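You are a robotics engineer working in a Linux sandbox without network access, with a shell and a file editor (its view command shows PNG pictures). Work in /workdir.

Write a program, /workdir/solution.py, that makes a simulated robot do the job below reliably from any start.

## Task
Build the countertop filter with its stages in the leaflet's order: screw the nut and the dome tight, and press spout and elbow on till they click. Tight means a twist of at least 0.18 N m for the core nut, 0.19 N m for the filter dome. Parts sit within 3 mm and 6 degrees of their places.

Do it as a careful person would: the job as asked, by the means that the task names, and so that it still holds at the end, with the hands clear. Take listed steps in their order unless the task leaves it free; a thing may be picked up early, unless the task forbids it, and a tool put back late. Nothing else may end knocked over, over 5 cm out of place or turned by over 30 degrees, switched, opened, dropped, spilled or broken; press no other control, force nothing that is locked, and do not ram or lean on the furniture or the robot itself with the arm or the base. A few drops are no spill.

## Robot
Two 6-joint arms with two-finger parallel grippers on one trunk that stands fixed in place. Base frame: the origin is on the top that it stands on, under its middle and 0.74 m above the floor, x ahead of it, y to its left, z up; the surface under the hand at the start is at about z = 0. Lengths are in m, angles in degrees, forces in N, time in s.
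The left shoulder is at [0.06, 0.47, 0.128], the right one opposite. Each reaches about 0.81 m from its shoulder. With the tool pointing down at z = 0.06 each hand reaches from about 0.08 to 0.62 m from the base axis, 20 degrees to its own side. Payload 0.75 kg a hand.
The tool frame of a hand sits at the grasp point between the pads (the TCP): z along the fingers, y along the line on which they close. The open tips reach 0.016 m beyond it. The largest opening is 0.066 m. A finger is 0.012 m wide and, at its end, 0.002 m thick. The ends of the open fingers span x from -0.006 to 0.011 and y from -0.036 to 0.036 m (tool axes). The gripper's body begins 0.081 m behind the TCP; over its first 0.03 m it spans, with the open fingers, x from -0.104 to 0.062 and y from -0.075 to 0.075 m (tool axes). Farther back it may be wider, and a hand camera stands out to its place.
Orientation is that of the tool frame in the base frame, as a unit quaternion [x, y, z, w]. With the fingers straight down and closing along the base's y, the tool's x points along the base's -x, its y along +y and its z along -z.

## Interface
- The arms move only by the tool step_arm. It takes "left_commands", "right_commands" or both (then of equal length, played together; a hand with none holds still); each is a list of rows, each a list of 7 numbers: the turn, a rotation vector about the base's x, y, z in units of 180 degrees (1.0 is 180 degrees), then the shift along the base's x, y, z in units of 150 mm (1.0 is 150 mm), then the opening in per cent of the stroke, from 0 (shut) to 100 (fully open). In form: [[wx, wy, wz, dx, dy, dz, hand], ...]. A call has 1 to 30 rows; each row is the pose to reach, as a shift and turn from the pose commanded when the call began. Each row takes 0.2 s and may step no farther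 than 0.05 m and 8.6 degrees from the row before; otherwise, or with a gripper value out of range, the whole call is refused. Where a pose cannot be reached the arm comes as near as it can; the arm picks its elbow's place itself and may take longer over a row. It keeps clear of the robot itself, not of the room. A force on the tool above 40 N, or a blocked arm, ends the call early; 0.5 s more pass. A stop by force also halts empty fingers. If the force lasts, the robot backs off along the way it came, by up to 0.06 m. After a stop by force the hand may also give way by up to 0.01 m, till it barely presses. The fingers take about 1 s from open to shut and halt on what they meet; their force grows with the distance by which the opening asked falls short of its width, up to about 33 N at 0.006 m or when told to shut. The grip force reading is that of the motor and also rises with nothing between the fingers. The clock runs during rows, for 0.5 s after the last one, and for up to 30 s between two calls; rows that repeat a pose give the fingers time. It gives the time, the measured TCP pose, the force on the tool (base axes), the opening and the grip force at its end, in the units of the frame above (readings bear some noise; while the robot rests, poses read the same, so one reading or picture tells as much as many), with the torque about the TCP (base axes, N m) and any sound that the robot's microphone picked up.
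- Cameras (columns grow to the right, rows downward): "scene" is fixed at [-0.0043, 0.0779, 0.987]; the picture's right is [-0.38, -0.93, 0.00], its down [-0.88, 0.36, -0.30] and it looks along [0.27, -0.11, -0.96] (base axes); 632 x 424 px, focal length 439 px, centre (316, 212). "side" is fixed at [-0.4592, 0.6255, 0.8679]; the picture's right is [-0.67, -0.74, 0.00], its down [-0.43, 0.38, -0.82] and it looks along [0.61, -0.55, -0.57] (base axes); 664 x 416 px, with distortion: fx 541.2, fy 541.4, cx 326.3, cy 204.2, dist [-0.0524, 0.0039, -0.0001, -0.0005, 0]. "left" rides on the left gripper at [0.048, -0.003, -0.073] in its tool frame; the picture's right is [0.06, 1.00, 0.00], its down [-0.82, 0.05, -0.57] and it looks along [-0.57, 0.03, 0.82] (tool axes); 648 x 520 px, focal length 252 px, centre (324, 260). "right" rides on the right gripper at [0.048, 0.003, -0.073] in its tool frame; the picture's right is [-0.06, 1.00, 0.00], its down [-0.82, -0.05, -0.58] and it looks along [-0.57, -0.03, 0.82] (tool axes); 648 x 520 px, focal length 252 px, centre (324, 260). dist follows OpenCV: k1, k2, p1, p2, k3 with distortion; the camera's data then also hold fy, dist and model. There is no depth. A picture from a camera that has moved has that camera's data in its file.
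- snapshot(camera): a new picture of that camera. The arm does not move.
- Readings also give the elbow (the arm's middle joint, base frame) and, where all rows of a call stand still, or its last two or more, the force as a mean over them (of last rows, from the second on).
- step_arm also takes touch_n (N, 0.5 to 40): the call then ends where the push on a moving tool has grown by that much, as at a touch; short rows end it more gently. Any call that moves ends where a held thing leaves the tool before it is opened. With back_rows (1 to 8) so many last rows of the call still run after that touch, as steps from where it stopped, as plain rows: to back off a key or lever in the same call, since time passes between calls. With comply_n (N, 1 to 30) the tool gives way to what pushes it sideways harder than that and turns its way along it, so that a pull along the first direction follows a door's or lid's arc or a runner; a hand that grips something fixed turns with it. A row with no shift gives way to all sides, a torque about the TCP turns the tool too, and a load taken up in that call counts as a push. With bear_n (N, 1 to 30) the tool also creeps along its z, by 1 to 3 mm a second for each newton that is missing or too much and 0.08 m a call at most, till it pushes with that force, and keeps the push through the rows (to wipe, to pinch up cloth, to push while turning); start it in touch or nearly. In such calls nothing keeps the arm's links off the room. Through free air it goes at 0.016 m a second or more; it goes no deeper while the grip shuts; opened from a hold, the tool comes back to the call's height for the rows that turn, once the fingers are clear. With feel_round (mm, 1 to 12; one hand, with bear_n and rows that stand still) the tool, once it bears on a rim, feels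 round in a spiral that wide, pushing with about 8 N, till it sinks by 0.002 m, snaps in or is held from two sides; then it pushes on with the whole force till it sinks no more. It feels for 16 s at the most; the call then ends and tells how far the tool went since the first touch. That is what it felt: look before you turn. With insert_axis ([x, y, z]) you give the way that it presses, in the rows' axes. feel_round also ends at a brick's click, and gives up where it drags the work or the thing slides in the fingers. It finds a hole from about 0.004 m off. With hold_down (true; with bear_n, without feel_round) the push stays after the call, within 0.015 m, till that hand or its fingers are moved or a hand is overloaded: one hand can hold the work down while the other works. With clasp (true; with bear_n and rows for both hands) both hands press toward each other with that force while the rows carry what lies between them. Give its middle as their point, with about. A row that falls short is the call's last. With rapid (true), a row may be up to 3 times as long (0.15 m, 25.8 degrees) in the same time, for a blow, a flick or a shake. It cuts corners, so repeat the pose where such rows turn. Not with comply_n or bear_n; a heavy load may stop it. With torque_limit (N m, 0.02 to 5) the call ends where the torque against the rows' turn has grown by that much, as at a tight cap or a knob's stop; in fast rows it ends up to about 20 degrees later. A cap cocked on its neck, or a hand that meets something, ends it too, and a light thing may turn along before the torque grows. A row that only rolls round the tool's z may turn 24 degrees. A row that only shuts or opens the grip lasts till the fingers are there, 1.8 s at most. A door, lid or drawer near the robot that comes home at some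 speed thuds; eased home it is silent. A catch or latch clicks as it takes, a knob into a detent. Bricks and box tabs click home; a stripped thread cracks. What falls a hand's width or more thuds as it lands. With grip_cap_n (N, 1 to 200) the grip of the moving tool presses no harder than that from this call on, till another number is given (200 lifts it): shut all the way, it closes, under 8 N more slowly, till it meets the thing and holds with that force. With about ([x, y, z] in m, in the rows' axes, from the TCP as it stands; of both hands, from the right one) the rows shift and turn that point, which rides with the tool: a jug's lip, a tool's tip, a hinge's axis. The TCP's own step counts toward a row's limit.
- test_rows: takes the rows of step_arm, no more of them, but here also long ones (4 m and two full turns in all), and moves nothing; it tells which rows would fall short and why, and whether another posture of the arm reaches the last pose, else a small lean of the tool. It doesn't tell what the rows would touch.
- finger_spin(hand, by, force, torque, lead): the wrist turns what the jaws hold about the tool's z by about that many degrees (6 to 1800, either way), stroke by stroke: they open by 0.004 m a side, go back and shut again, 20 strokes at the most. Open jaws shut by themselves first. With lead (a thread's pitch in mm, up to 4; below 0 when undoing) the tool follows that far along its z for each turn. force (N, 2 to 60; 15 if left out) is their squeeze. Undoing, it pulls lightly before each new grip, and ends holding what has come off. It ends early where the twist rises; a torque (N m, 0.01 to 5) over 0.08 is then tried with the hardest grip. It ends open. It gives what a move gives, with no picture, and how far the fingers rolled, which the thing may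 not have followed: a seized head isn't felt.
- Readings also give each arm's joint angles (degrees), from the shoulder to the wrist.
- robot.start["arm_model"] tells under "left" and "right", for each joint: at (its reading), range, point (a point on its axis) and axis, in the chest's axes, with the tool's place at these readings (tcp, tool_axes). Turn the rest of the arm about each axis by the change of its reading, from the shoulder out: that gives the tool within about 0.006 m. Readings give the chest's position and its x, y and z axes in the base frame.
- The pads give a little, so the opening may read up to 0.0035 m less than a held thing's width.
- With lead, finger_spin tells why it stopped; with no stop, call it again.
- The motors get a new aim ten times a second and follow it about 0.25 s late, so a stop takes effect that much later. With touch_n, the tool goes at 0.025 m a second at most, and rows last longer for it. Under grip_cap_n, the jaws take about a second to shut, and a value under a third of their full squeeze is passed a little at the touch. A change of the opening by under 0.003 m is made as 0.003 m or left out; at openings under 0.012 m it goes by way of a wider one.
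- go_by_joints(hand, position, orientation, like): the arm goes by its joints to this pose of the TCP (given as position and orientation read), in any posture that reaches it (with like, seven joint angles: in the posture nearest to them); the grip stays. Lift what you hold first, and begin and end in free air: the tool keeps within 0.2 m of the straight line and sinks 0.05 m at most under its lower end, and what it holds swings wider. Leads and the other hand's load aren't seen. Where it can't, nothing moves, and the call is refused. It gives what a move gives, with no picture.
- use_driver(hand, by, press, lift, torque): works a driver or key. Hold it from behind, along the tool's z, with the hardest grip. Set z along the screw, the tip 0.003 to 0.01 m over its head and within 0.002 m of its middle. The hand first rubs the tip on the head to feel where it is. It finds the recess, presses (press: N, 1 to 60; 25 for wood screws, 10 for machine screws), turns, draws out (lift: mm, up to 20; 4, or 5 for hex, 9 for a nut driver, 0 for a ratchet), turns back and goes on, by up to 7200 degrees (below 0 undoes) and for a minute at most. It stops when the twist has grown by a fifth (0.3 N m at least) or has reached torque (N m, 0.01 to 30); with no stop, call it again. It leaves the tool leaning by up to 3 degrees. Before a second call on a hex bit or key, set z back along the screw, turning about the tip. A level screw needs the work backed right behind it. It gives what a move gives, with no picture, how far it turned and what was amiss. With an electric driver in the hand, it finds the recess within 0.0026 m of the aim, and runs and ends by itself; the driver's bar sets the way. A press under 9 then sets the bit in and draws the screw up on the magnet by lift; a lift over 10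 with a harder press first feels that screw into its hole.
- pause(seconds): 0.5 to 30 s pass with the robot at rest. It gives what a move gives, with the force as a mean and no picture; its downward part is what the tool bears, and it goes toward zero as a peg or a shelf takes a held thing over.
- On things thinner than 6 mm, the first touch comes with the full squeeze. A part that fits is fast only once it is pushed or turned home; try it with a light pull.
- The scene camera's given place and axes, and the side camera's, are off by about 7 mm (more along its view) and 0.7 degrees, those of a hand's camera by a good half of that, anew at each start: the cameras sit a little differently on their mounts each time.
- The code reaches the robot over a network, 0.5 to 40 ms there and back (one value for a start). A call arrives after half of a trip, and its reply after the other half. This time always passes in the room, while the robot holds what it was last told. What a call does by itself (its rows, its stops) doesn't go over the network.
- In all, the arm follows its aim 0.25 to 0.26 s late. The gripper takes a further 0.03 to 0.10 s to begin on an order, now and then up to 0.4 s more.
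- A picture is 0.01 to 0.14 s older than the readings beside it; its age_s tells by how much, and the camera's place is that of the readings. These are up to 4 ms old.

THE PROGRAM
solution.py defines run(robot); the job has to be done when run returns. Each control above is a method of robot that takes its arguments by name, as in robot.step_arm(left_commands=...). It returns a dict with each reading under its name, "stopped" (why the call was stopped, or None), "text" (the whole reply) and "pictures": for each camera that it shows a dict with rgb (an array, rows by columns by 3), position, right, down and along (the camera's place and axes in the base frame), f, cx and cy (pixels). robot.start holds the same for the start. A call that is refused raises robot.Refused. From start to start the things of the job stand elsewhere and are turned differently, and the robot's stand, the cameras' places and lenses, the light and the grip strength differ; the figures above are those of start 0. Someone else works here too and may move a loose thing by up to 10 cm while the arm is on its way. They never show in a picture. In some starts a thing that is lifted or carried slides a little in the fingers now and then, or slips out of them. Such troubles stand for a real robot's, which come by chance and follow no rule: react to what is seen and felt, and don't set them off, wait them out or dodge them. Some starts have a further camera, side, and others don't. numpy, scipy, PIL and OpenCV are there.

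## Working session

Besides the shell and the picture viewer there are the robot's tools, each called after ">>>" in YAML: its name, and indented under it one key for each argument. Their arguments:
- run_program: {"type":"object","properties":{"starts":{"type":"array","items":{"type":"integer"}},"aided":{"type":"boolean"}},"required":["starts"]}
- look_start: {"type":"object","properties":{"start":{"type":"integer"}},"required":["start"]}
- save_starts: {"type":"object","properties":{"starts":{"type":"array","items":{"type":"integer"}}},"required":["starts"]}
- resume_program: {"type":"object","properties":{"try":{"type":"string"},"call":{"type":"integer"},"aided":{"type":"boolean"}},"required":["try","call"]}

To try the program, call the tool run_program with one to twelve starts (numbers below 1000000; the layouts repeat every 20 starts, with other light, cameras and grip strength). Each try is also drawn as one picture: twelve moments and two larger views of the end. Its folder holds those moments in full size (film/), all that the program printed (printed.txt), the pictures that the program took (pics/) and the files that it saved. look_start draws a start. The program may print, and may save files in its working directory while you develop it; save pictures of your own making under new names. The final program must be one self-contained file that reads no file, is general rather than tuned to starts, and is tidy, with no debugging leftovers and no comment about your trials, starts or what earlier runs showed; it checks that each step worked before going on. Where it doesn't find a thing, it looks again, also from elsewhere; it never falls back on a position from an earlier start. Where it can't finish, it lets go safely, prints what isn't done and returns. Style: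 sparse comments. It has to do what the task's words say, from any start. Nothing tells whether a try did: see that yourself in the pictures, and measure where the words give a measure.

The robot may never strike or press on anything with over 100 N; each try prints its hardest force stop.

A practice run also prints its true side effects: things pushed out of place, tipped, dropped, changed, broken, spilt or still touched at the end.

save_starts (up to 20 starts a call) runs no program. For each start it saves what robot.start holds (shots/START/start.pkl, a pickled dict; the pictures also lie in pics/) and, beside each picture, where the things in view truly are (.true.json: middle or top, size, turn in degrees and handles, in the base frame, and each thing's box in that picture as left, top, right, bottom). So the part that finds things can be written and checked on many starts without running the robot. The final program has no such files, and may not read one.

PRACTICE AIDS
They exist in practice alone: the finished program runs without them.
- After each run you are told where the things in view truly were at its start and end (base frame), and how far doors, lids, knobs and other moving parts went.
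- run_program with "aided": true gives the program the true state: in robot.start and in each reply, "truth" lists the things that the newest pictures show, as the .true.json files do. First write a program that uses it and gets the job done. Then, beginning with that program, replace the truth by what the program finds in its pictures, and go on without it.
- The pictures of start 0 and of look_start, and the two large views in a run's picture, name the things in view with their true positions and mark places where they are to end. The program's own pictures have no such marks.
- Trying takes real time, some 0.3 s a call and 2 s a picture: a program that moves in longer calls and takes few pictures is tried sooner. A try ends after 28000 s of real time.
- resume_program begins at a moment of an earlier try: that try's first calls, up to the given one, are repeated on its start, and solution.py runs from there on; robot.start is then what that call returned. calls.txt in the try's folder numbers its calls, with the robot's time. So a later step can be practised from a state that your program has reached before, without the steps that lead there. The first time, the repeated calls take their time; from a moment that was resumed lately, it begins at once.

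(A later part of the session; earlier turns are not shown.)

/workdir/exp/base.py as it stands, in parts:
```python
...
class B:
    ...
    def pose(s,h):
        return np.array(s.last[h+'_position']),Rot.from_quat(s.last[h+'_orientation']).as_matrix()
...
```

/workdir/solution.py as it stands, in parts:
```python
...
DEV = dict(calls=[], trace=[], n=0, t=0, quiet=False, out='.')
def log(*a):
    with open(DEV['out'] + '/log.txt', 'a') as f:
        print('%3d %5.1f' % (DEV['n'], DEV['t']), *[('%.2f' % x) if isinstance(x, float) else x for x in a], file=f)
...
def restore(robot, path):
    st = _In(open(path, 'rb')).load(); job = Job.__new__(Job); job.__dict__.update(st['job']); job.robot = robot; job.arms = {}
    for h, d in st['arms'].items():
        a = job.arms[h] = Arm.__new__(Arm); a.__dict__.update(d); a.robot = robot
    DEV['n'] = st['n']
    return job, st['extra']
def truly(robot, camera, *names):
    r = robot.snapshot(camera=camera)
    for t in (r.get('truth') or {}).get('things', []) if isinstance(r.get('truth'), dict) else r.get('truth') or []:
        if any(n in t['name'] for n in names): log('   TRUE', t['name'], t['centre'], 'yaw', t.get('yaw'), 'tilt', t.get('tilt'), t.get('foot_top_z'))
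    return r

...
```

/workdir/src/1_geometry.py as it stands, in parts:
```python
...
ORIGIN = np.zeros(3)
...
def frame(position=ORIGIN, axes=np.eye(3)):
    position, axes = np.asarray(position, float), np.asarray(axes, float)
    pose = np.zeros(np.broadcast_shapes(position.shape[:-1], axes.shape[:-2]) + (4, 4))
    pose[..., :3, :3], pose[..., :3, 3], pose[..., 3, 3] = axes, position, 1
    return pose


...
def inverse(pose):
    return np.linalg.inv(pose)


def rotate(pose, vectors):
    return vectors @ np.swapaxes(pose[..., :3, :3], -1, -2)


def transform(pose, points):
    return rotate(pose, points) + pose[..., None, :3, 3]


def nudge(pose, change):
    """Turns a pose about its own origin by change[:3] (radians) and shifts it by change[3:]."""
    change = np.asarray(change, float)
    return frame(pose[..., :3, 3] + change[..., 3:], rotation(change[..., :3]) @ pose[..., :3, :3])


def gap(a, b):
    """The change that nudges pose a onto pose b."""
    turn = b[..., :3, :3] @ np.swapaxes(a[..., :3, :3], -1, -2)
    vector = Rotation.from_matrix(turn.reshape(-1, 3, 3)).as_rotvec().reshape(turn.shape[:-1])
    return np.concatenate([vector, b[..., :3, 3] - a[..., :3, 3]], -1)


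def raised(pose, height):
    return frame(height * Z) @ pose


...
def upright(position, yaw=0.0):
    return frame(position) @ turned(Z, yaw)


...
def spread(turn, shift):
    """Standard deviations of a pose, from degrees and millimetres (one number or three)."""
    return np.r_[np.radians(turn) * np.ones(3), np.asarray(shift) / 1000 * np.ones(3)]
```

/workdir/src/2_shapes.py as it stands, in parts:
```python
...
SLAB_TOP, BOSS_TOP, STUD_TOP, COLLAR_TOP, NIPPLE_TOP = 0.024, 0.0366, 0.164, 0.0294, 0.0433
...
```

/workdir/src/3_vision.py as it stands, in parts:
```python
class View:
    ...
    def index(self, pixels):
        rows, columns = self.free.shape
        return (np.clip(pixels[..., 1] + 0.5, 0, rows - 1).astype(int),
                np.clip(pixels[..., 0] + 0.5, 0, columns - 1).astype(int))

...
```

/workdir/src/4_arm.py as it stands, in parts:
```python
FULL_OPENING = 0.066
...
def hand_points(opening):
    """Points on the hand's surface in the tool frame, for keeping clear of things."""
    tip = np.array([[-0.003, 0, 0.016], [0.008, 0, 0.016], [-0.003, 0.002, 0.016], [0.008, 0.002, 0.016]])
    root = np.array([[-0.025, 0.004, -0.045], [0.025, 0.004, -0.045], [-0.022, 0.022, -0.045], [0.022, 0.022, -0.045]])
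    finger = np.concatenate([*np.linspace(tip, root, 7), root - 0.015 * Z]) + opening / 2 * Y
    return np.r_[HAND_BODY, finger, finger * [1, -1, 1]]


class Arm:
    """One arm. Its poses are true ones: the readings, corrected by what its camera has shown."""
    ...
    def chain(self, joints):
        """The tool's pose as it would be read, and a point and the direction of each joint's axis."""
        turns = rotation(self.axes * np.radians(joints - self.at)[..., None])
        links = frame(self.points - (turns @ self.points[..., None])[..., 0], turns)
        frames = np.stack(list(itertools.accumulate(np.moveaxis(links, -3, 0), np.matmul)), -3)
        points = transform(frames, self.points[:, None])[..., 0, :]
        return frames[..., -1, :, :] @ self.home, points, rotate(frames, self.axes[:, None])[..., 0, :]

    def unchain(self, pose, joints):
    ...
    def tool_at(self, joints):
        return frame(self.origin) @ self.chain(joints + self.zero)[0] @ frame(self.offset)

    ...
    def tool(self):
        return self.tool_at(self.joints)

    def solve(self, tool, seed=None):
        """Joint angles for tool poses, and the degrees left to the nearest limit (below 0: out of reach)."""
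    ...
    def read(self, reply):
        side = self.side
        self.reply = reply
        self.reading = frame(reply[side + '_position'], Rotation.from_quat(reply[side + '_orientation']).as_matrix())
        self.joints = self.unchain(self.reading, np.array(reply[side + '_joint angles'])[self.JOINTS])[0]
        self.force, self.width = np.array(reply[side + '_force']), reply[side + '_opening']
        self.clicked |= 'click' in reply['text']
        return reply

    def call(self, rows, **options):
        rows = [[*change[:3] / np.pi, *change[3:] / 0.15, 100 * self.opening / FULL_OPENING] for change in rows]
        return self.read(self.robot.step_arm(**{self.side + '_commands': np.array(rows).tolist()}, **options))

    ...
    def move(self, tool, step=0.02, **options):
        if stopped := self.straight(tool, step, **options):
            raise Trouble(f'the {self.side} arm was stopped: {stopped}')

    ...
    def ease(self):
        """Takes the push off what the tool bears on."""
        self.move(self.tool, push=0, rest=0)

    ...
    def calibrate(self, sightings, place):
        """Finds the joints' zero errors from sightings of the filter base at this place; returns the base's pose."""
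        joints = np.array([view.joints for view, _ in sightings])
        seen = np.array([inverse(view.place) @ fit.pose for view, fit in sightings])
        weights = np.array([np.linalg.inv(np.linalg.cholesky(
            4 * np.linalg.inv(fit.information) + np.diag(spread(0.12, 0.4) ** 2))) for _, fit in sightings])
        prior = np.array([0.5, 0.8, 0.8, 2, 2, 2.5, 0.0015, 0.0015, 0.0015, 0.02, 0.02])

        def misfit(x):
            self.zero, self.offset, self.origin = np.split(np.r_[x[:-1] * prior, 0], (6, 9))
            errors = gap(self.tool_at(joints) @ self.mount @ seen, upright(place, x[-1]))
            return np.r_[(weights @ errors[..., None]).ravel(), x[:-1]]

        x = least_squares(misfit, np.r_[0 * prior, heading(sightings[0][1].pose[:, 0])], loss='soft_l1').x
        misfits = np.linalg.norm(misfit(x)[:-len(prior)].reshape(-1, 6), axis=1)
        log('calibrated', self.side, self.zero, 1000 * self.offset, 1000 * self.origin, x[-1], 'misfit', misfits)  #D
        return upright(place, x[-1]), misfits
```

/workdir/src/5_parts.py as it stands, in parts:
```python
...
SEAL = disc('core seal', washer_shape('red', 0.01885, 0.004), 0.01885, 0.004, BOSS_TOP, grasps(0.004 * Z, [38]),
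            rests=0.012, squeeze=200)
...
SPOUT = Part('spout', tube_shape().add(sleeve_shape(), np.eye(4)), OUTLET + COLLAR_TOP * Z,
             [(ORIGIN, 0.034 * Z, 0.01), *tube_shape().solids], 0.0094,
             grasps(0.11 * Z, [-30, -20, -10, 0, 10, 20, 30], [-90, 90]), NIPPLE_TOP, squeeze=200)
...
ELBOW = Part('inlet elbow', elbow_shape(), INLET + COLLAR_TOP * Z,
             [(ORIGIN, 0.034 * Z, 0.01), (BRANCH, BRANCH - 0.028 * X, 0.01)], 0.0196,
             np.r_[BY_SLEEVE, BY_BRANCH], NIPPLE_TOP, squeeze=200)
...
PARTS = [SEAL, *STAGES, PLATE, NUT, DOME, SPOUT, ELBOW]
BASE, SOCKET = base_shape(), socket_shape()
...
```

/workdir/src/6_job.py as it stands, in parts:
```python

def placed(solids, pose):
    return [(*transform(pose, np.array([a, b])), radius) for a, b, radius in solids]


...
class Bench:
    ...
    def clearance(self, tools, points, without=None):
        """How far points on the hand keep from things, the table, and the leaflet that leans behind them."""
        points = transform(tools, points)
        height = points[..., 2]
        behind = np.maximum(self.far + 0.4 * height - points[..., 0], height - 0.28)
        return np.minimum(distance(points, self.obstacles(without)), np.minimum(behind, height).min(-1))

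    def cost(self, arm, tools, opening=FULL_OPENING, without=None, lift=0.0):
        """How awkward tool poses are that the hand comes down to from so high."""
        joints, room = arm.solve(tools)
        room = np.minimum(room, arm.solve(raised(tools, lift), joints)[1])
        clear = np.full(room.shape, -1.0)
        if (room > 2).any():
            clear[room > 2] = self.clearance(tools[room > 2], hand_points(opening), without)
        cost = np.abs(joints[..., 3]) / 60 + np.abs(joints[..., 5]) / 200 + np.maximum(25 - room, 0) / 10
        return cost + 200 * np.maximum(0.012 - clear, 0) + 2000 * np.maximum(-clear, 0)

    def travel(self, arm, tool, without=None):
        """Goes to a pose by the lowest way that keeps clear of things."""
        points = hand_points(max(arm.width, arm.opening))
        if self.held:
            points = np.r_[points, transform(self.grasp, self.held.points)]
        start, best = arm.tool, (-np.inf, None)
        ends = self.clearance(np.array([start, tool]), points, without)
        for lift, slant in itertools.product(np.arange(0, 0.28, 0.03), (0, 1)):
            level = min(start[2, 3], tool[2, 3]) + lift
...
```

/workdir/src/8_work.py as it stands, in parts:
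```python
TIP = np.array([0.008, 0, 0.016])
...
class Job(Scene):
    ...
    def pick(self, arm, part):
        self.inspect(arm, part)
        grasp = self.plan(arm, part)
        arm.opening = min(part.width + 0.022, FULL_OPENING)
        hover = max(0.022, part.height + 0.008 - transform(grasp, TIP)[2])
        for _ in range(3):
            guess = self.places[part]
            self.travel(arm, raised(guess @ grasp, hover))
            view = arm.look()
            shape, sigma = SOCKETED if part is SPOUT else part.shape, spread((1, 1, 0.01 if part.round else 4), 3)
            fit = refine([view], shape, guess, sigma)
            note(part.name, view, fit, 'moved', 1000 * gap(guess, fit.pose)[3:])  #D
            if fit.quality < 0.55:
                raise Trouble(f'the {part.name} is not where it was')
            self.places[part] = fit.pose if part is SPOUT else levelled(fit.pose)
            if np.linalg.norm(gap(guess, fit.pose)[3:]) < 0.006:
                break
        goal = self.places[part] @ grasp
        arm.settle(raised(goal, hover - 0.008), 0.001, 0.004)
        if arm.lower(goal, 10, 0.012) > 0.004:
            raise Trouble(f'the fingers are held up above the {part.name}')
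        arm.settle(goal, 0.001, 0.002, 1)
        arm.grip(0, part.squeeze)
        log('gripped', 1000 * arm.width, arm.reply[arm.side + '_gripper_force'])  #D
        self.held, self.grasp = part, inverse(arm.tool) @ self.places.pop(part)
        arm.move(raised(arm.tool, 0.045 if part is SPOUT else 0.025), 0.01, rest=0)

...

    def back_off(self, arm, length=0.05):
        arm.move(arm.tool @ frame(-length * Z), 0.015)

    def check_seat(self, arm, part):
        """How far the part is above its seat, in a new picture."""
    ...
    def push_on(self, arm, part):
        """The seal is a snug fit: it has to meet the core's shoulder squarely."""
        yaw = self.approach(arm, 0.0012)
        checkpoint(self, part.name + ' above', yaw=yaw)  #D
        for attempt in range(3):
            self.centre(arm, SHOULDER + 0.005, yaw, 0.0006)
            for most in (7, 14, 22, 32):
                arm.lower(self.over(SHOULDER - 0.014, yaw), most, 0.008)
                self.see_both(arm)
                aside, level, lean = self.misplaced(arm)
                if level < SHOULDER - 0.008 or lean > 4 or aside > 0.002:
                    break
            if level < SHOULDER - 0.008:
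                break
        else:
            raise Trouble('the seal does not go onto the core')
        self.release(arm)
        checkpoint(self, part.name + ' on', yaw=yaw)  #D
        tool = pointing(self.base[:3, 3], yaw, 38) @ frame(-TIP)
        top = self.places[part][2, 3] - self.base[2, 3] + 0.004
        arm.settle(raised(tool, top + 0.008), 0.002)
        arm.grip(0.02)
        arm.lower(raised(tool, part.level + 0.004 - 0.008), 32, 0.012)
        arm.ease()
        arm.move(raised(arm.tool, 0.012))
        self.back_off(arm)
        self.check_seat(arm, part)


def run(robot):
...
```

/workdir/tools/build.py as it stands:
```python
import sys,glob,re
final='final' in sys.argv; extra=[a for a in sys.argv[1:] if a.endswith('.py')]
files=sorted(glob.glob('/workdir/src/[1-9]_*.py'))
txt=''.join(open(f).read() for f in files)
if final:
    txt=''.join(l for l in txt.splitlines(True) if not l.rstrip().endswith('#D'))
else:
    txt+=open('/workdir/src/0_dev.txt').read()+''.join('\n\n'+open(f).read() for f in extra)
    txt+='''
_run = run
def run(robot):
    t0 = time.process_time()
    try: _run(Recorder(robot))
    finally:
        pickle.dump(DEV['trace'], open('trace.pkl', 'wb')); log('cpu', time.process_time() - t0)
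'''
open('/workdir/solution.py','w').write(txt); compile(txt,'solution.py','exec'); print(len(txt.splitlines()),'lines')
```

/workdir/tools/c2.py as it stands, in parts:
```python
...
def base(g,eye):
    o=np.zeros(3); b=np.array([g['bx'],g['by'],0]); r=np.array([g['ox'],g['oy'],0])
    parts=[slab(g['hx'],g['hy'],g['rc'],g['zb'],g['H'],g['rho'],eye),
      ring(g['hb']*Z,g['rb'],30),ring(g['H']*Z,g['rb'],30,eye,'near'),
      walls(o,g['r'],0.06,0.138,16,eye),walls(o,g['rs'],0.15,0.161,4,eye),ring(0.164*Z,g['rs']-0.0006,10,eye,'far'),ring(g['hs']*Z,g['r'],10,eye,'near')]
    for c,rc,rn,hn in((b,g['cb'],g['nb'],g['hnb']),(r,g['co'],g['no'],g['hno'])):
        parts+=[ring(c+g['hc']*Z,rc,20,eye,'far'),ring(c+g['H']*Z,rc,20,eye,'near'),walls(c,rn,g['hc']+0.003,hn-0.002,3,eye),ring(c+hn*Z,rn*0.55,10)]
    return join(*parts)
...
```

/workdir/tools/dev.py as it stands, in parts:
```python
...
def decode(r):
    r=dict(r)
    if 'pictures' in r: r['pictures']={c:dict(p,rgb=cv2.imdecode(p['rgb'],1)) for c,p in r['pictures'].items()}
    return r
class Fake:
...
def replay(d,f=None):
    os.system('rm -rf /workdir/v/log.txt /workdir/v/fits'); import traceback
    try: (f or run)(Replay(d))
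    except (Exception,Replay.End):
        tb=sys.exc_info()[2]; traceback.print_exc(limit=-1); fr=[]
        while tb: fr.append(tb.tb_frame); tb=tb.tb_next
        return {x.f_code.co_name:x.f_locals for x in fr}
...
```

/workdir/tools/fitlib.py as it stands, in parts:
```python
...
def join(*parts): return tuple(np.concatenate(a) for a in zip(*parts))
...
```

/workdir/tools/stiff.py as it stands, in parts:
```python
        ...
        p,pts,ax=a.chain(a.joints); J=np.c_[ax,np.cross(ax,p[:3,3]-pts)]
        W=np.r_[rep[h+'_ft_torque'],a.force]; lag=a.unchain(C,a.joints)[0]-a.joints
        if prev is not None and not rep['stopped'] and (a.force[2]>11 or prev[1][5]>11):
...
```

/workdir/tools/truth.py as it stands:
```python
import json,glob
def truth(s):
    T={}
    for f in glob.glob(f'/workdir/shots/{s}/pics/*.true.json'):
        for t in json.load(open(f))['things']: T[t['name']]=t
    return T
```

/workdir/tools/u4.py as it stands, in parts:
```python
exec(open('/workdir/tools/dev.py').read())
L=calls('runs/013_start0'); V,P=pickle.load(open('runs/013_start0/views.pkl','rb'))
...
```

```bash
cd /workdir; python3 - <<'E'
p='src/1_geometry.py'; s=open(p).read()
s=s.replace("""    return rotate(pose, points) + pose[..., None, :3, 3]
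""","""    return rotate(pose, points) + (pose[..., None, :3, 3] if np.ndim(points) > 1 else pose[..., :3, 3])
""")
open(p,'w').write(s)
E
cat > tools/sim.py <<'E'
# crude dry run: ideal robot with backlash, vision stubbed; only to catch exceptions and bad plans
exec(open('/workdir/tools/dev.py').read())
import traceback
st0=pickle.load(open('/workdir/shots/0/start.pkl','rb'))
PIC={c:dict(p) for c,p in st0['pictures'].items()}
class Sim:
    class Refused(Exception): pass
    def __init__(s,start):
        s.start=start; s.A={h:Arm(Fake(start),h) for h in('left','right')}
        s.cmd={h:a.reading for h,a in s.A.items()}; s.q={h:a.joints for h,a in s.A.items()}; s.qc=dict(s.q); s.w={h:0.066 for h in s.A}; s.t=0; s.text=''
    def reply(s):
        r=dict(t=s.t,stopped=None,text=s.text); s.text=''
        for h,a in s.A.items():
            P=a.chain(s.q[h])[0]; j=np.zeros(7); j[a.JOINTS]=s.q[h]
            r.update({h+'_position':P[:3,3],h+'_orientation':Rotation.from_matrix(P[:3,:3]).as_quat(),h+'_joint angles':j,h+'_force':[0,0,0],h+'_ft_torque':[0,0,0],h+'_opening':s.w[h],h+'_gripper_force':0})
        DEV['t']=float(s.t); DEV['n']+=1
        return r
    def step_arm(s,**k):
        for h,a in s.A.items():
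            rows=k.get(h+'_commands')
            if rows is None: continue
            assert len(rows)<=30; P0=s.cmd[h]; prev=P0
            for r in np.array(rows):
                P=nudge(P0,np.r_[r[:3]*np.pi,r[3:6]*0.15]); g=gap(prev,P); prev=P
                if np.linalg.norm(g[3:])>0.05 or np.degrees(np.linalg.norm(g[:3]))>8.6: print('REFUSED',g); raise s.Refused('step')
                s.qc[h]=a.unchain(P,s.qc[h])[0]; s.q[h]=np.clip(s.q[h],s.qc[h]-a.SLACK,s.qc[h]+a.SLACK)
                assert 0<=r[6]<=100.001
                s.w[h]=r[6]/100*0.066 if r[6]>0 else NOW[0].width-0.001; s.t+=0.2
            s.cmd[h]=P; s.t+=0.6
            if NOW[0] in (SPOUT,ELBOW) and JOB[0].held and a.chain(s.q[h])[0][2,3]+JOB[0].grasp[2,3]*0 and (JOB[0].arms[h].tool_at(s.q[h])@JOB[0].grasp)[2,3]<0.0295 and np.linalg.norm((JOB[0].arms[h].tool_at(s.q[h])@JOB[0].grasp-JOB[0].base@NOW[0].seat)[:2,3])<0.01: s.text='sound: a click'
        return s.reply()
    def finger_spin(s,**k): s.t+=20; s.text=SPUN; return s.reply()
    def pause(s,**k): return s.reply()
    def snapshot(s,camera):
        p=dict(PIC[camera])
        if camera in s.A:
            a=s.A[camera]; C=a.chain(s.q[camera])[0]@a.given_mount; p.update(position=C[:3,3],right=C[:3,0],down=C[:3,1],along=C[:3,2])
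        return dict(pictures={camera:p},text='',stopped=None)
SPUN='the twist rose to 0.3 N m'
NOW=[SEAL]; JOB=[None]; TR={}
class Fit:
    def __init__(s,views,shape,start,sigma,prior=None,**k):
        s.pose=start; s.quality=.9; s.count=150; s.colour=.8; s.information=np.diag(spread(.1,.3)**-2.)
def search(views,shape,guess,sigma,count=0): return guess
def match(views,shape,poses,*a): return -np.linalg.norm(gap(poses,TR[SPOUT]),axis=1)
def scan(view,shape,low,high,height,yaws,step,keep=4):
    for p in PARTS:
        if shape is p.shape or (p is SPOUT and shape is SOCKET): return [(0.6,TR[p])]
    return [(0.6,TR['base'])]
def note(*a): pass
def checkpoint(job,tag,**k): log('=====',tag)
Arm.find_mount=lambda s: True
_pick=Job.pick
def pick(s,arm,part): NOW[0]=part; JOB[0]=s; return _pick(s,arm,part)
Job.pick=pick
for a in sys.argv[1:]:
    if a.endswith('.py'): exec(open(a).read())
for s in [int(a) for a in sys.argv[1:] if a.isdigit()] or range(20):
    T=truth(s); os.system('rm -f /workdir/v/log.txt'); DEV['n']=0; NOW[0]=SEAL
    TR['base']=upright(T['filter base']['centre'][:2]+[0],T['filter base']['yaw'])
    for p in PARTS:
        t=T.get(p.name) or dict(centre=[0.42,0.19,0],yaw=0)
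        TR[p]=upright(t['centre'][:2]+[p.rests],t['yaw'])@frame(0.0256*Y if p is SPOUT else 0.009*X if p is ELBOW else ORIGIN)
    t0=time.time(); sim=Sim(pickle.load(open('/workdir/shots/%d/start.pkl'%s,'rb')))
    try: run(sim)
    except Exception: traceback.print_exc(limit=-3)
    L=open('/workdir/v/log.txt').read().split('\n'); os.system('cp /workdir/v/log.txt /workdir/v/sim%d.txt'%s)
    tight=[l[:4]+l.split('margin')[1].split()[0] for l in L if 'margin -' in l]; plans=[l.split()[-1] for l in L if ' plan ' in l]
    print(s,'calls',DEV['n'],'t %.0f'%sim.t,'cpu %.0f'%(time.time()-t0),'tight',tight,'plans',' '.join(plans),[l[10:] for l in L if 'TROUBLE' in l][:3],flush=True)
E
python3 tools/sim.py 0 3; cut -c1-150 v/sim3.txt | sed -n 18,75p
```

```text
0 calls 149 t 298 cpu 5 tight [] plans 8.10 3.35 3.58 3.21 3.06 3.09 1.51 []
3 calls 165 t 305 cpu 5 tight [] plans 8.37 3.75 4.17 3.91 3.72 3.34 1.57 []
  5  15.6 calibrated left [0. 0. 0. 0. 0. 0.] [0. 0. 0.] [0. 0. 0.] -37.00 misfit [0. 0. 0.]
  5  15.6 travel left [127.08  89.95 183.4 ] lift 0.00 0 margin 7.7 [68.17 32.69]
  6  17.8 calibrated left [0. 0. 0. 0. 0. 0.] [0. 0. 0.] [0. 0. 0.] -37.00 misfit [0. 0. 0. 0.]
  6  17.8 travel left [252.16 135.9  183.53] lift 0.00 0 margin 21.7 [32.69 78.32]
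  7  21.0 calibrated left [0. 0. 0. 0. 0. 0.] [0. 0. 0.] [0. 0. 0.] -37.00 misfit [0. 0. 0. 0. 0.]
  7  21.0 travel left [179.91 140.91 131.25] lift 0.00 0 margin 46.5 [78.32 75.99]
  8  23.4 calibrated left [0. 0. 0. 0. 0. 0.] [0. 0. 0.] [0. 0. 0.] -37.00 misfit [0. 0. 0. 0. 0. 0.]
  8  23.4 travel left [187.25 119.66 183.17] lift 0.00 0 margin 44.7 [75.99 69.68]
  9  25.0 calibrated left [0. 0. 0. 0. 0. 0.] [0. 0. 0.] [0. 0. 0.] -37.00 misfit [0. 0. 0. 0. 0. 0. 0.]
  9  25.0 ===== core seal
  9  25.0 travel left [192.7  336.53 196.29] lift 0.00 0 margin 30.3 [69.69 55.34]
 10  27.4 plan core seal (np.int64(0), np.int64(33)) 8.37
 10  27.4 travel left [233.21 291.91  46.63] lift 0.00 0 margin 4.0 [55.34 19.28]
 12  33.0    settle 1 [ 0. -0. -0.] [ 0. -0. -0.]
 12  33.0    lower 14.00 push 0.0 [ 0. -0.] [ 0. -0. -0.] [0 0 0] 59.70
 13  34.4    lower 9.58 push 0.0 [ 0. -0.] [ 0. -0. -0.] [0 0 0] 59.70
 14  35.8    lower 5.20 push -0.0 [-0. -0.] [-0.  0. -0.] [0 0 0] 59.70
 15  37.2    lower 0.85 push -0.0 [-0. -0.] [-0.  0. -0.] [0 0 0] 59.70
 16  38.6    lower 0.01 push -0.0 [0.   0.05] [ 0.01 -0.   -0.01] [0 0 0] 59.70
 16  38.6    settle 0 [ 0.    0.05 -0.01] [ 0.01 -0.   -0.01]
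 17  39.4 gripped 36.70 0
 18  40.8 travel left [192.07  38.25 191.64] lift 0.03 0 margin 4.0 [ 32.1  -10.86]
 19  44.0    misplaced [ 20. 179.   0.]
 20  45.2    settle 1 [0. 0. 0.] [-0. -0. -0.]
 20  45.2    misplaced [  0. 170.   0.]
 20  45.2 ===== core seal above
 21  46.4    settle 1 [-0.17  0.01 -0.12] [-0.    0.06  0.01]
 21  46.4    misplaced [  0.18 153.12   0.06]
 21  46.4    lower 19.12 push 0.0 [-0.17  0.01] [-0.    0.06  0.01] [0 0 0] 36.70
 22  47.8    lower 11.25 push 0.0 [-0.18  0.01] [-0.    0.06  0.01] [0 0 0] 36.70
 23  49.2    lower 3.35 push 0.0 [-0.14  0.01] [-0.    0.05  0.01] [0 0 0] 36.70
 24  50.6    lower 0.08 push -0.0 [-0.12  0.02] [-0.    0.04  0.01] [0 0 0] 36.70
 24  50.6    misplaced [  0.13 134.09   0.04]
 26  52.4 ===== core seal on
 27  53.6    settle 1 [-0.12  0.07 -0.04] [0.   0.05 0.01]
 28  54.4    lower 113.53 push -0.0 [-0.12  0.07] [0.   0.05 0.01] [0 0 0] 20.00
 29  55.8    lower 101.62 push 0.0 [-0.09  0.02] [-0.    0.04  0.02] [0 0 0] 20.00
 30  57.2    lower 89.63 push -0.0 [0.02 0.01] [-0.    0.01  0.01] [0 0 0] 20.00
 31  58.6    lower 77.63 push -0.0 [0.04 0.01] [ 0. -0.  0.] [0 0 0] 20.00
 32  60.0    lower 65.63 push -0.0 [0.04 0.01] [0. 0. 0.] [0 0 0] 20.00
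 33  61.4    lower 53.63 push 0.0 [0.04 0.01] [0. 0. 0.] [0 0 0] 20.00
 34  62.8    lower 41.63 push 0.0 [0.04 0.01] [0. 0. 0.] [0 0 0] 20.00
 35  64.2    lower 29.63 push 0.0 [0.04 0.01] [0. 0. 0.] [0 0 0] 20.00
 36  65.6    lower 17.63 push 0.0 [0.04 0.01] [0. 0. 0.] [0 0 0] 20.00
 37  67.0    lower 5.63 push 0.0 [0.04 0.01] [0. 0. 0.] [0 0 0] 20.00
 38  68.4    lower -0.00 push -0.0 [0.04 0.01] [-0. -0.  0.] [0 0 0] 20.00
 41  72.4 ===== sediment stage
 41  72.4 travel left [242.77 274.18 197.17] lift 0.00 0 margin 9.1 [-21.01 123.04]
 42  75.8 plan sediment stage (np.int64(0), np.int64(35)) 3.75
 42  75.8 travel left [284.46 226.93  49.7 ] lift 0.00 0 margin 4.0 [123.04  13.6 ]
 44  81.8    settle 1 [-0. -0.  0.] [-0.  0. -0.]
 44  81.8    lower 15.89 push -0.0 [-0. -0.] [-0.  0. -0.] [0 0 0] 66.00
 45  83.2    lower 9.09 push 0.0 [ 0. -0.] [ 0. -0.  0.] [0 0 0] 66.00
 46  84.6    lower 2.33 push -0.0 [-0.  0.] [ 0. -0. -0.] [0 0 0] 66.00
 47  86.0    lower 0.00 push -0.0 [ 0. -0.] [ 0. -0. -0.] [0 0 0] 66.00
 47  86.0    settle 0 [ 0. -0. -0.] [ 0. -0. -0.]
 48  86.8 gripped 43.00 0
 49  88.2 travel left [192.54  38.43 200.81] lift 0.09 0 margin 3.4 [29.   -1.67]
```

```bash
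cd /workdir; python3 - <<'E'
p='src/6_job.py'; s=open(p).read()
a=s.index("    def cost("); b=s.index("    def travel(")
s=s[:a]+'''    def cost(self, arm, tools, opening=FULL_OPENING, without=None, lift=0.0):
        """How awkward tool poses are; with lift, also coming down to them from so high and backing off again."""
        joints, room = arm.solve(tools)
        poses = [tools]
        if lift:
            poses += [raised(tools, lift), tools @ frame(-BACK_OFF * Z)]
            room = np.min([room] + [arm.solve(pose, joints)[1] for pose in poses[1:]], axis=0)
        cost = np.abs(joints[..., 3]) / 60 + np.abs(joints[..., 5]) / 200 + np.maximum(25 - room, 0) / 10
        cost[room < 2] = np.inf
        for pose, wanted in zip(poses, (0.012, 0.025, 0.02)) if (room >= 2).any() else ():
            clear = self.clearance(pose[room >= 2], hand_points(opening), without)
            cost[room >= 2] += 100 * np.maximum(wanted - clear, 0) + 1000 * np.maximum(-clear, 0)
        return cost

'''+s[b:]
s=s.replace('''

def placed(''','''

BACK_OFF = 0.045


def placed(''',1)
open(p,'w').write(s)
p='src/8_work.py'; s=open(p).read()
s=s.replace("def back_off(self, arm, length=0.05):","def back_off(self, arm, length=BACK_OFF):")
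s=s.replace("""        arm.move(raised(arm.tool, 0.012))
        self.back_off(arm)""","""        arm.move(raised(arm.tool @ frame(-BACK_OFF * Z), 0.008), 0.015)""")
open(p,'w').write(s)
E
python3 tools/sim.py 0 2 3 7 8 16; grep -h travel v/sim3.txt | cut -c1-150  | sed -n 10,24p
```

```text
0 calls 149 t 298 cpu 7 tight [] plans 5.60 2.60 2.63 2.26 2.12 2.15 0.77 []
2 calls 155 t 305 cpu 6 tight [] plans 5.78 2.82 2.98 2.70 2.35 2.25 0.78 []
3 calls 166 t 320 cpu 7 tight [] plans 5.86 3.00 3.23 2.97 2.78 2.40 0.79 []
7 calls 150 t 301 cpu 6 tight [] plans 5.65 2.76 2.81 2.48 2.12 2.09 0.75 []
8 calls 150 t 300 cpu 6 tight [] plans 5.58 2.60 2.65 2.28 2.10 2.12 0.77 []
16 calls 148 t 293 cpu 6 tight [] plans 5.32 2.03 2.21 2.16 2.13 2.14 0.84 []
  9  25.0 travel left [192.7  336.53 196.29] lift 0.00 0 margin 30.3 [69.69 55.34]
 10  27.4 travel left [233.21 291.91  46.63] lift 0.00 0 margin 4.0 [55.34 19.28]
 18  40.8 travel left [235.93  55.75 191.64] lift 0.15 0 margin 0.2 [32.1 15. ]
 41  78.6 travel left [242.77 274.18 197.17] lift 0.00 0 margin 5.6 [ 32.12 123.04]
 42  83.0 travel left [284.46 226.93  49.7 ] lift 0.00 0 margin 4.0 [123.04  13.6 ]
 49  95.4 travel left [235.46  55.57 200.81] lift 0.18 0 margin 4.0 [29. 15.]
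 64 124.0 travel left [147.24 398.14 197.17] lift 0.00 0 margin 1.2 [29.48 29.49]
 65 129.0 travel left [193.44 357.3   49.7 ] lift 0.06 1 margin 0.9 [29.49 13.6 ]
 75 145.6 travel left [195.84  61.3  200.81] lift 0.15 0 margin 1.2 [29.   15.01]
 87 165.2 travel left [302.14 325.68 197.17] lift 0.06 1 margin 14.5 [ 29.47 136.28]
 88 169.0 travel left [355.   291.89  49.7 ] lift 0.00 0 margin 4.0 [136.28  13.6 ]
 95 181.2 travel left [195.85  61.35 200.79] lift 0.18 0 margin 4.0 [29. 15.]
107 202.0 travel left [164.52 282.97 197.17] lift 0.03 1 margin 12.1 [29.51 75.25]
108 204.8 travel left [193.44 227.3   49.7 ] lift 0.00 0 margin 4.0 [75.25 13.6 ]
115 217.2 travel left [205.43  68.46 201.33] lift 0.18 0 margin 4.0 [29.   15.01]
```

```bash
cd /workdir; python3 tools/build.py
```

```text
1225 lines
```

>>> run_program:
  starts: [0]

```text
start 0: the program crashed; ended at 109 s after 66 calls; force stops 1, the hardest at 50 N; side effects: cf seal is still touched; picture: runs/018_start0/film.png
truly, at the start (base frame, m): filter base middle [0.24, -0.061, 0.082], turned 132.0 degrees; core seal middle [0.297, 0.189, 0.014], turned 87.0 degrees; sediment stage middle [0.344, 0.121, 0.014], turned 87.0 degrees; alloy stage middle [0.261, 0.256, 0.014], turned 87.0 degrees; carbon stage middle [0.417, 0.182, 0.014], turned 87.0 degrees; mineral stage middle [0.254, 0.126, 0.014], turned 87.0 degrees; stone stage middle [0.351, 0.251, 0.014], turned 87.0 degrees; pressure plate middle [0.216, -0.244, 0.016], turned 93.0 degrees; core nut middle [0.219, -0.309, 0.011], turned -87.0 degrees; filter dome middle [0.371, -0.251, 0.086], turned -87.0 degrees; spout middle [0.349, -0.362, 0.075], turned -87.0 degrees; inlet elbow middle [0.258, -0.373, 0.021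], turned -87.0 degrees; stage tray middle [0.342, 0.186, 0.007], turned -93.0 degrees; countertop filter leaflet middle [0.595, -0.055, 0.133], turned -90.0 degrees; dome tray middle [0.304, -0.304, 0.016], turned -87.0 degrees; red tea towel middle [0.336, 0.425, 0.022], its own corners [[0.377, 0.407, 0.001], [0.431, 0.338, 0.044], [0.276, 0.401, 0.001], [0.337, 0.542, 0.001]], 21% lying open
truly, at the end (base frame, m): filter base middle [0.24, -0.061, 0.082], turned 132.0 degrees; core seal middle [0.239, -0.061, 0.04], turned -38.0 degrees; sediment stage middle [0.344, 0.121, 0.014], turned 87.0 degrees; alloy stage middle [0.261, 0.256, 0.014], turned 87.0 degrees; carbon stage middle [0.417, 0.182, 0.014], turned 87.0 degrees; mineral stage middle [0.254, 0.126, 0.014], turned 87.0 degrees; stone stage middle [0.351, 0.251, 0.014], turned 87.0 degrees; pressure plate middle [0.216, -0.244, 0.016], turned 93.0 degrees; core nut middle [0.219, -0.309, 0.011], turned -87.0 degrees; filter dome middle [0.371, -0.251, 0.086], turned -87.0 degrees; spout middle [0.349, -0.362, 0.075], turned -87.0 degrees; inlet elbow middle [0.258, -0.373, 0.021], turned -87.0 degrees; dome tray middle [0.304, -0.304, 0.016], turned -87.0 degrees; stage tray middle [0.342, 0.186, 0.007], turned -93.0 degrees; countertop filter leaflet middle [0.595, -0.055, 0.133], turned -90.0 degrees
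Traceback (most recent call last):
  File "solution.py", line 1223, in run
    try: _run(Recorder(robot))
         ~~~~^^^^^^^^^^^^^^^^^
  File "solution.py", line 1154, in run
    (job.push_on if part is SEAL else job.slide_on)(left, part)
    ~~~~~~~~~~~~~~~~~~~~~~~~~~~~~~~~~~~~~~~~~~~~~~~^^^^^^^^^^^^
  File "solution.py", line 1140, in push_on
    arm.lower(raised(tool, part.level + 0.004 - 0.008), 32, 0.012)
    ~~~~~~~~~^^^^^^^^^^^^^^^^^^^^^^^^^^^^^^^^^^^^^^^^^^^^^^^^^^^^^
  File "solution.py", line 666, in lower
    self.move(raised(tool, left - stride), stride / 2.5, push=self.push, rest=0)
    ~~~~~~~~~^^^^^^^^^^^^^^^^^^^^^^^^^^^^^^^^^^^^^^^^^^^^^^^^^^^^^^^^^^^^^^^^^^^
  File "solution.py", line 653, in move
    raise Trouble(f'the {self.side} arm was stopped: {stopped}')
<run_path>.Trouble: the left arm was stopped: stopped in row 3 (left hand): the force on the tool passed its limit at 50 N (the readings are from after the stop); the commanded pose is now the measured one
```

```bash
cd /workdir; cut -c1-200 runs/018_start0/log.txt | grep -v "travel"
```

```text
  3   9.3 filter dome [ 383. -247.] [0.54, 0.11, 0.09, 0.09]
  3   9.3 sediment stage [356. 128.] [0.68, 0.13, 0.11, 0.1]
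  3   9.3 alloy stage [272. 263.] [0.57, 0.16, 0.07, 0.07]
  3   9.3 carbon stage [428. 188.] [0.61, 0.22, 0.18, 0.16]
  3   9.3 mineral stage [266. 134.] [0.62, 0.14, 0.14, 0.13]
  3   9.3 stone stage [362. 260.] [0.46, 0.07, 0.07, 0.07]
  3   9.3 inlet elbow [ 266. -364.] [0.24, 0.1, 0.08, 0.04]
  3   9.3 core seal [308. 194.] [0.76, 0.3, 0.29, 0.2]
  3   9.3 core nut [ 227. -304.] [0.67]
  3   9.3 pressure plate [ 224. -241.] [0.51, 0.23, 0.22, 0.19]
  4   9.3 mount q 0.98 n 84 c 1.00 [-1.75 -2.33 94.53] tilt [ -0.21 -32.82] yaw -85.8 [ 4.44  1.23 -6.12]
  6  23.1 base q 0.88 n 199 c 0.32 [232.5  -54.7    1.68] tilt [ 1.78 -0.2 ] yaw 131.7
  6  23.1 calibrated left [-0.    0.27  0.14 -1.52 -1.16 -0.41] [ 0.06 -0.    0.19] [-0.53  2.55  0.  ] 131.47 misfit [0.14]
  8  26.4 base q 0.91 n 226 c 0.50 [244.87 -55.19   0.39] tilt [0.2  0.16] yaw 131.4
  8  26.4 calibrated left [ 0.    0.29  0.12 -1.7  -1.14 -0.19] [ 0.09 -0.18  0.17] [-1.52  2.1   0.  ] 131.64 misfit [0.58 0.65]
 10  31.4 base q 0.87 n 241 c 0.44 [245.32 -54.46   0.43] tilt [-0.25 -0.23] yaw 131.7
 10  31.4 calibrated left [-0.    0.33  0.13 -1.58 -1.28 -0.16] [ 0.26 -0.3   0.18] [-1.05  2.96  0.  ] 131.69 misfit [0.46 1.29 1.12]
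 12  34.5 base q 0.89 n 246 c 0.46 [245.8  -56.35   0.71] tilt [-0.22  0.02] yaw 131.9
 12  34.5 calibrated left [-0.01 -0.02  0.91 -1.47 -1.76 -0.23] [ 0.23 -0.21 -1.07] [-0.01  2.01  0.  ] 131.65 misfit [0.83 1.75 0.69 0.85]
 14  37.6 base q 0.93 n 232 c 0.51 [244.78 -54.95  -0.74] tilt [0.23 0.44] yaw 131.7
 14  37.6 calibrated left [-0.01 -0.05  0.92 -1.42 -1.76 -0.4 ] [ 0.18 -0.23 -1.  ] [0.34 2.06 0.  ] 131.47 misfit [0.85 1.82 0.69 1.01 2.22]
 16  40.6 base q 0.87 n 182 c 0.30 [245.15 -54.81  -1.  ] tilt [-0.17  0.12] yaw 131.7
 16  40.6 calibrated left [-0.01  0.09  0.69 -1.44 -1.67 -0.24] [ 0.12 -0.24 -0.89] [-0.06  2.74  0.  ] 131.66 misfit [0.84 1.92 0.84 1.35 2.26 1.79]
 18  42.7 base q 0.86 n 199 c 0.30 [244.72 -55.24  -0.22] tilt [-0.01  0.27] yaw 131.7
 18  42.7 calibrated left [-0.01  0.11  0.67 -1.44 -1.65 -0.26] [ 0.09 -0.2  -1.04] [-0.07  2.66  0.  ] 131.66 misfit [0.72 1.86 1.01 1.44 2.24 1.77 1.23]
 18  42.7 ===== core seal
 20  45.6 spot sediment stage q 0.94 n 101 c 0.79 [346.16 127.98   4.07] tilt [-0.18  0.16] yaw 0.0
 20  45.6 spot alloy stage q 0.94 n 71 c 0.74 [264.24 262.68   5.96] tilt [-0.04  0.  ] yaw 0.0
 20  45.6 spot carbon stage q 0.55 n 96 c 0.54 [419.77 186.95   3.59] tilt [ 0.07 -0.03] yaw 0.0
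 20  45.6 spot carbon stage q 0.51 n 87 c 0.34 [433.33 181.41   2.54] tilt [-0.01  0.05] yaw 0.0
 20  45.6 spot carbon stage q 0.61 n 94 c 0.53 [420.77 186.91   3.34] tilt [0.03 0.07] yaw -0.0
 20  45.6 spot mineral stage q 0.96 n 89 c 0.74 [256.53 134.24   5.64] tilt [-0.11  0.23] yaw 0.0
 20  45.6 spot stone stage q 0.81 n 90 c 0.64 [352.36 257.38   6.81] tilt [-0.29  0.11] yaw 0.0
 20  45.6 spot core seal q 0.78 n 79 c 0.79 [300.48 195.33  11.58] tilt [ 0.   -0.04] yaw 0.0
 20  45.6 plan core seal (np.int64(0), np.int64(8)) 5.57
 22  52.1 core seal q 0.97 n 74 c 0.87 [300.83 192.32  10.94] tilt [ 0.75 -0.2 ] yaw 0.0 moved [ 0.34 -3.   -0.64]
 23  53.4    settle 1 [ 0.88 -0.04  1.02] [-0.39 -0.01 -0.23]
 23  53.4    lower 12.98 push -1.0 [ 0.88 -0.04] [-0.39 -0.01 -0.23] [ 2.8 -3.   1.4] 60.20
 24  54.8    lower 6.43 push 2.6 [0.65 0.96] [0.42 0.08 0.02] [ 1.3 -1.9  2.8] 60.20
 25  56.2    lower -0.87 push 1.0 [-0.3  -0.76] [-0.17  0.21 -0.01] [-1.6  1.7  2.8] 60.20
 25  56.2    settle 0 [-0.3  -0.76  0.87] [-0.17  0.21 -0.01]
 26  58.0 gripped 36.50 32.80
 29  65.9 held q 0.97 n 60 c 0.50 [230.76 -46.03 172.77] tilt [ 1.5  -2.23] yaw -119.9 moved [ 0.71 -0.88 -0.29] [ 0.5  -0.45 -0.03]
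 29  65.9 base q 0.83 n 143 c 0.41 [245.23 -54.42   0.08] tilt [-0.05 -0.04] yaw 131.9 moved [0.23 0.58 0.08]
 29  65.9    misplaced [ 16.73 172.68   2.69]
 34  71.3    settle 5 [0.59 0.36 0.64] [-0.18 -0.21  0.25]
 35  71.3 held q 0.95 n 60 c 0.52 [244.66 -54.92 169.27] tilt [ 0.31 -0.16] yaw -120.3 moved [ 0.07 -0.03 -0.03] [-0.05  0.03  0.  ]
 35  71.3 base q 0.82 n 129 c 0.42 [245.41 -54.31  -0.18] tilt [-0.06 -0.15] yaw 131.9 moved [ 0.18  0.11 -0.26]
 35  71.3    misplaced [  0.97 169.45   0.35]
 35  71.3 ===== core seal above
 37  74.0    settle 2 [-0.17 -0.35 -0.23] [-0.02  0.22  0.16]
 38  74.0 held q 0.90 n 60 c 0.47 [245.72 -54.31 152.88] tilt [-0.1  -0.02] yaw -120.1 moved [ 0.22 -0.13 -0.1 ] [-0.02 -0.02 -0.  ]
 38  74.0 base q 0.83 n 125 c 0.43 [245.32 -54.5   -0.55] tilt [-0.14 -0.12] yaw 131.8 moved [-0.1  -0.19 -0.37]
 38  74.0    misplaced [  0.44 153.43   0.1 ]
 38  74.0    lower 19.42 push 0.1 [-0.38 -0.2 ] [-0.02  0.1   0.12] [-0.6 -1.7  4.6] 36.50
 39  75.9    lower 12.98 push 1.2 [-0.37  0.25] [0.06 0.08 0.23] [-1.7 -0.5  6.7] 36.50
 40  77.2    lower 11.77 push 3.4 [-0.91  1.13] [0.67 0.37 0.32] [-0.8 -2.2 11.5] 36.50
 41  78.6    lower 11.57 push 6.9 [-0.82  1.04] [ 1.21  0.35 -0.12] [-2.8  3.8 10.7] 36.50
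 42  78.6 held q 0.90 n 60 c 0.53 [246.14 -55.83 145.19] tilt [-0.2   1.23] yaw -119.9 moved [ 0.02  0.   -0.01] [ 0.04  0.05 -0.  ]
 42  78.6 base q 0.81 n 133 c 0.41 [245.11 -54.4   -0.26] tilt [-0.15 -0.14] yaw 131.9 moved [-0.21  0.1   0.29]
 42  78.6    misplaced [  1.76 145.45   1.25]
 42  78.6    lower 11.38 push 6.9 [-0.98  1.18] [ 1.23  0.2  -0.15] [-2.8  3.8 10.7] 36.50
 43  80.4    lower 9.77 push 10.0 [-1.25  0.94] [0.87 0.44 0.15] [-2.4  5.1 12.8] 36.50
 44  81.8    lower 7.16 push 12.7 [-0.86  1.23] [0.68 0.24 0.11] [-0.2 -2.  16.3] 36.50
 45  81.8 held q 0.88 n 60 c 0.48 [246.18 -55.85 140.82] tilt [-0.1   0.55] yaw -120.1 moved [-0.11  0.11  0.05] [ 0.1   0.13 -0.  ]
 45  81.8 base q 0.80 n 139 c 0.43 [245.16 -54.68  -0.4 ] tilt [-0.07 -0.16] yaw 131.9 moved [ 0.05 -0.28 -0.14]
 45  81.8    misplaced [  1.55 141.22   0.56]
 45  81.8    lower 7.19 push 12.7 [-1.01  1.04] [0.55 0.1  0.13] [-0.2 -2.  16.3] 36.50
 46  83.8    lower 0.24 push 12.9 [-0.62  0.67] [ 0.2   0.19 -0.13] [ 2.3 -3.7 15.9] 36.50
 47  83.8 held q 0.82 n 61 c 0.42 [246.33 -55.8  133.69] tilt [-0.26  0.24] yaw -119.8 moved [ 0.33 -0.15 -0.12] [-0.12 -0.18  0.  ]
 47  83.8 base q 0.77 n 146 c 0.43 [245.1  -54.59  -0.4 ] tilt [-0.07 -0.2 ] yaw 131.8 moved [-0.06  0.1  -0.  ]
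 47  83.8    misplaced [  1.73 134.08   0.36]
 49  87.2 ===== core seal on
 51  89.3    settle 2 [ 1.71  0.62 -0.32] [ 0.04 -0.03  0.29]
 52  90.4    lower 115.56 push 0.2 [2.05 0.85] [0.37 0.23 0.03] [ 1.1 -4.  -2.6] 19.50
 53  91.8    lower 106.31 push 1.4 [ 0.59 -0.61] [ 0.28 -0.04  0.06] [-0.1 -1.8  4.7] 19.50
 54  93.1    lower 105.91 push 5.8 [0.26 0.59] [0.93 0.36 0.14] [-3.3  5.3 12.6] 19.80
 55  94.5    lower 105.51 push 12.3 [0.38 0.81] [1.1  0.82 0.19] [-5.1 11.3 17.2] 19.80
 56  95.8    lower 100.29 push 16.8 [1.2  4.23] [1.35 0.26 0.72] [-3.8  4.4 19.5] 19.80
 57  97.2    lower 99.79 push 22.3 [0.45 3.37] [1.25 0.59 0.25] [-2.6  4.3 24.9] 19.50
 58  98.5    lower 91.14 push 23.9 [-1.57  0.93] [0.72 0.37 0.14] [-0.3 -4.2 22.7] 19.50
 59 100.0    lower 66.74 push 17.7 [-2.71 -1.83] [-1.09 -0.56 -0.73] [ 2.9 -8.6 19.2] 19.80
 60 101.3    lower 58.08 push 19.5 [-2.51 -1.67] [-0.31  0.3  -0.08] [ 0.6 -2.  22.6] 19.20
 61 102.7    lower 47.92 push 20.4 [-2.18 -1.74] [0.07 0.36 0.1 ] [ 1.8 -1.8 24. ] 19.20
 62 104.0    lower 34.15 push 19.6 [-1.75 -1.68] [ 0.06 -0.05 -0.58] [ 1.2  2.2 21.8] 19.20
 63 105.4    lower 19.78 push 18.3 [-1.73 -1.05] [-0.43 -0.16 -0.31] [ 1.8 -0.8 21.7] 19.20
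 64 106.7    lower 10.09 push 19.6 [-1.45 -0.71] [-0.11  0.17 -0.05] [ 1.7  2.1 23.9] 18.90
 65 108.1    lower 9.85 push 24.7 [-1.   -0.31] [0.24 0.51 0.04] [-3.1 10.6 36.5] 17.90
 66 109.1       >> step_arm ['stopped in row 3 (left hand): the force on the tool passed its limit at 50 N (the readings are from after the stop); the commanded pose is now the measured one']
 66 109.1 cpu 17.46
```

View /workdir/runs/018_start0/film.png

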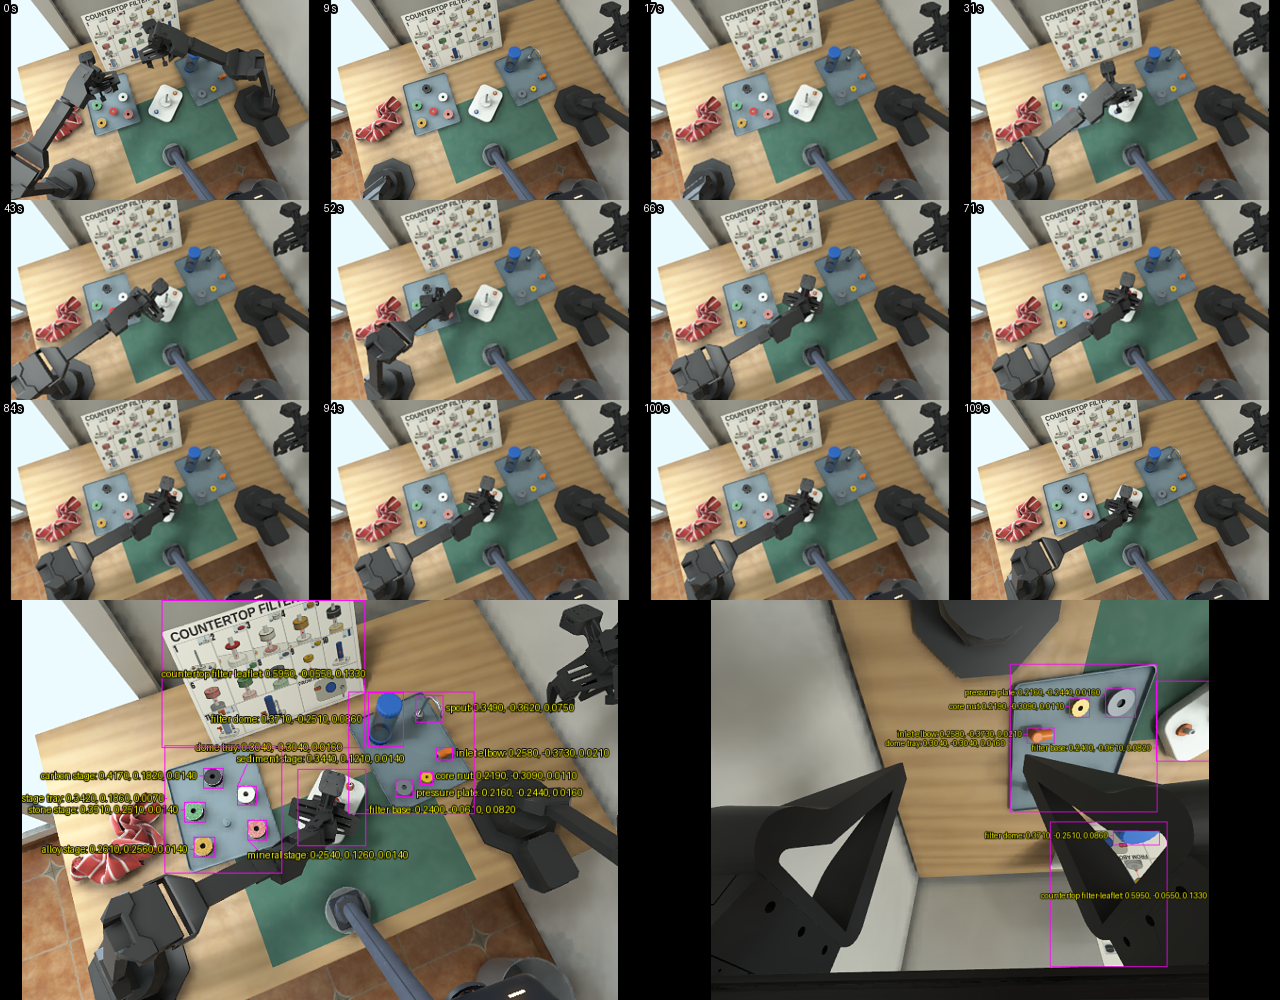

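```bash
cd /workdir; cat > exp/t1.py <<'E'
def run(robot):
    job, extra = restore(robot, '/workdir/runs/018_start0/ck_049_core_seal_on.pkl')
    arm = job.arms['left']; arm.read(robot.start); DEV['n'] = 65; arm.opening = 0.02; arm.push = 24.7
    r = truly(robot, 'left', 'seal', 'base'); truly(robot, 'side', 'seal')
    log(r['truth'] if len(str(r['truth'])) < 1500 else [t for t in r['truth'] if 'seal' in str(t)])
    log('tool', 1000 * arm.tool[:3, 3], 'tip', 1000 * transform(arm.tool, TIP), 'stud in tool', 1000 * transform(inverse(arm.tool), job.base[:3, 3] + STUD_TOP * Z))
    arm.ease(); log(arm.force)
    arm.move(raised(arm.tool @ frame(-BACK_OFF * Z), 0.008), 0.015)
    job.check_seat(arm, SEAL)
E
python3 tools/build.py exp/t1.py
```

```text
1236 lines
```

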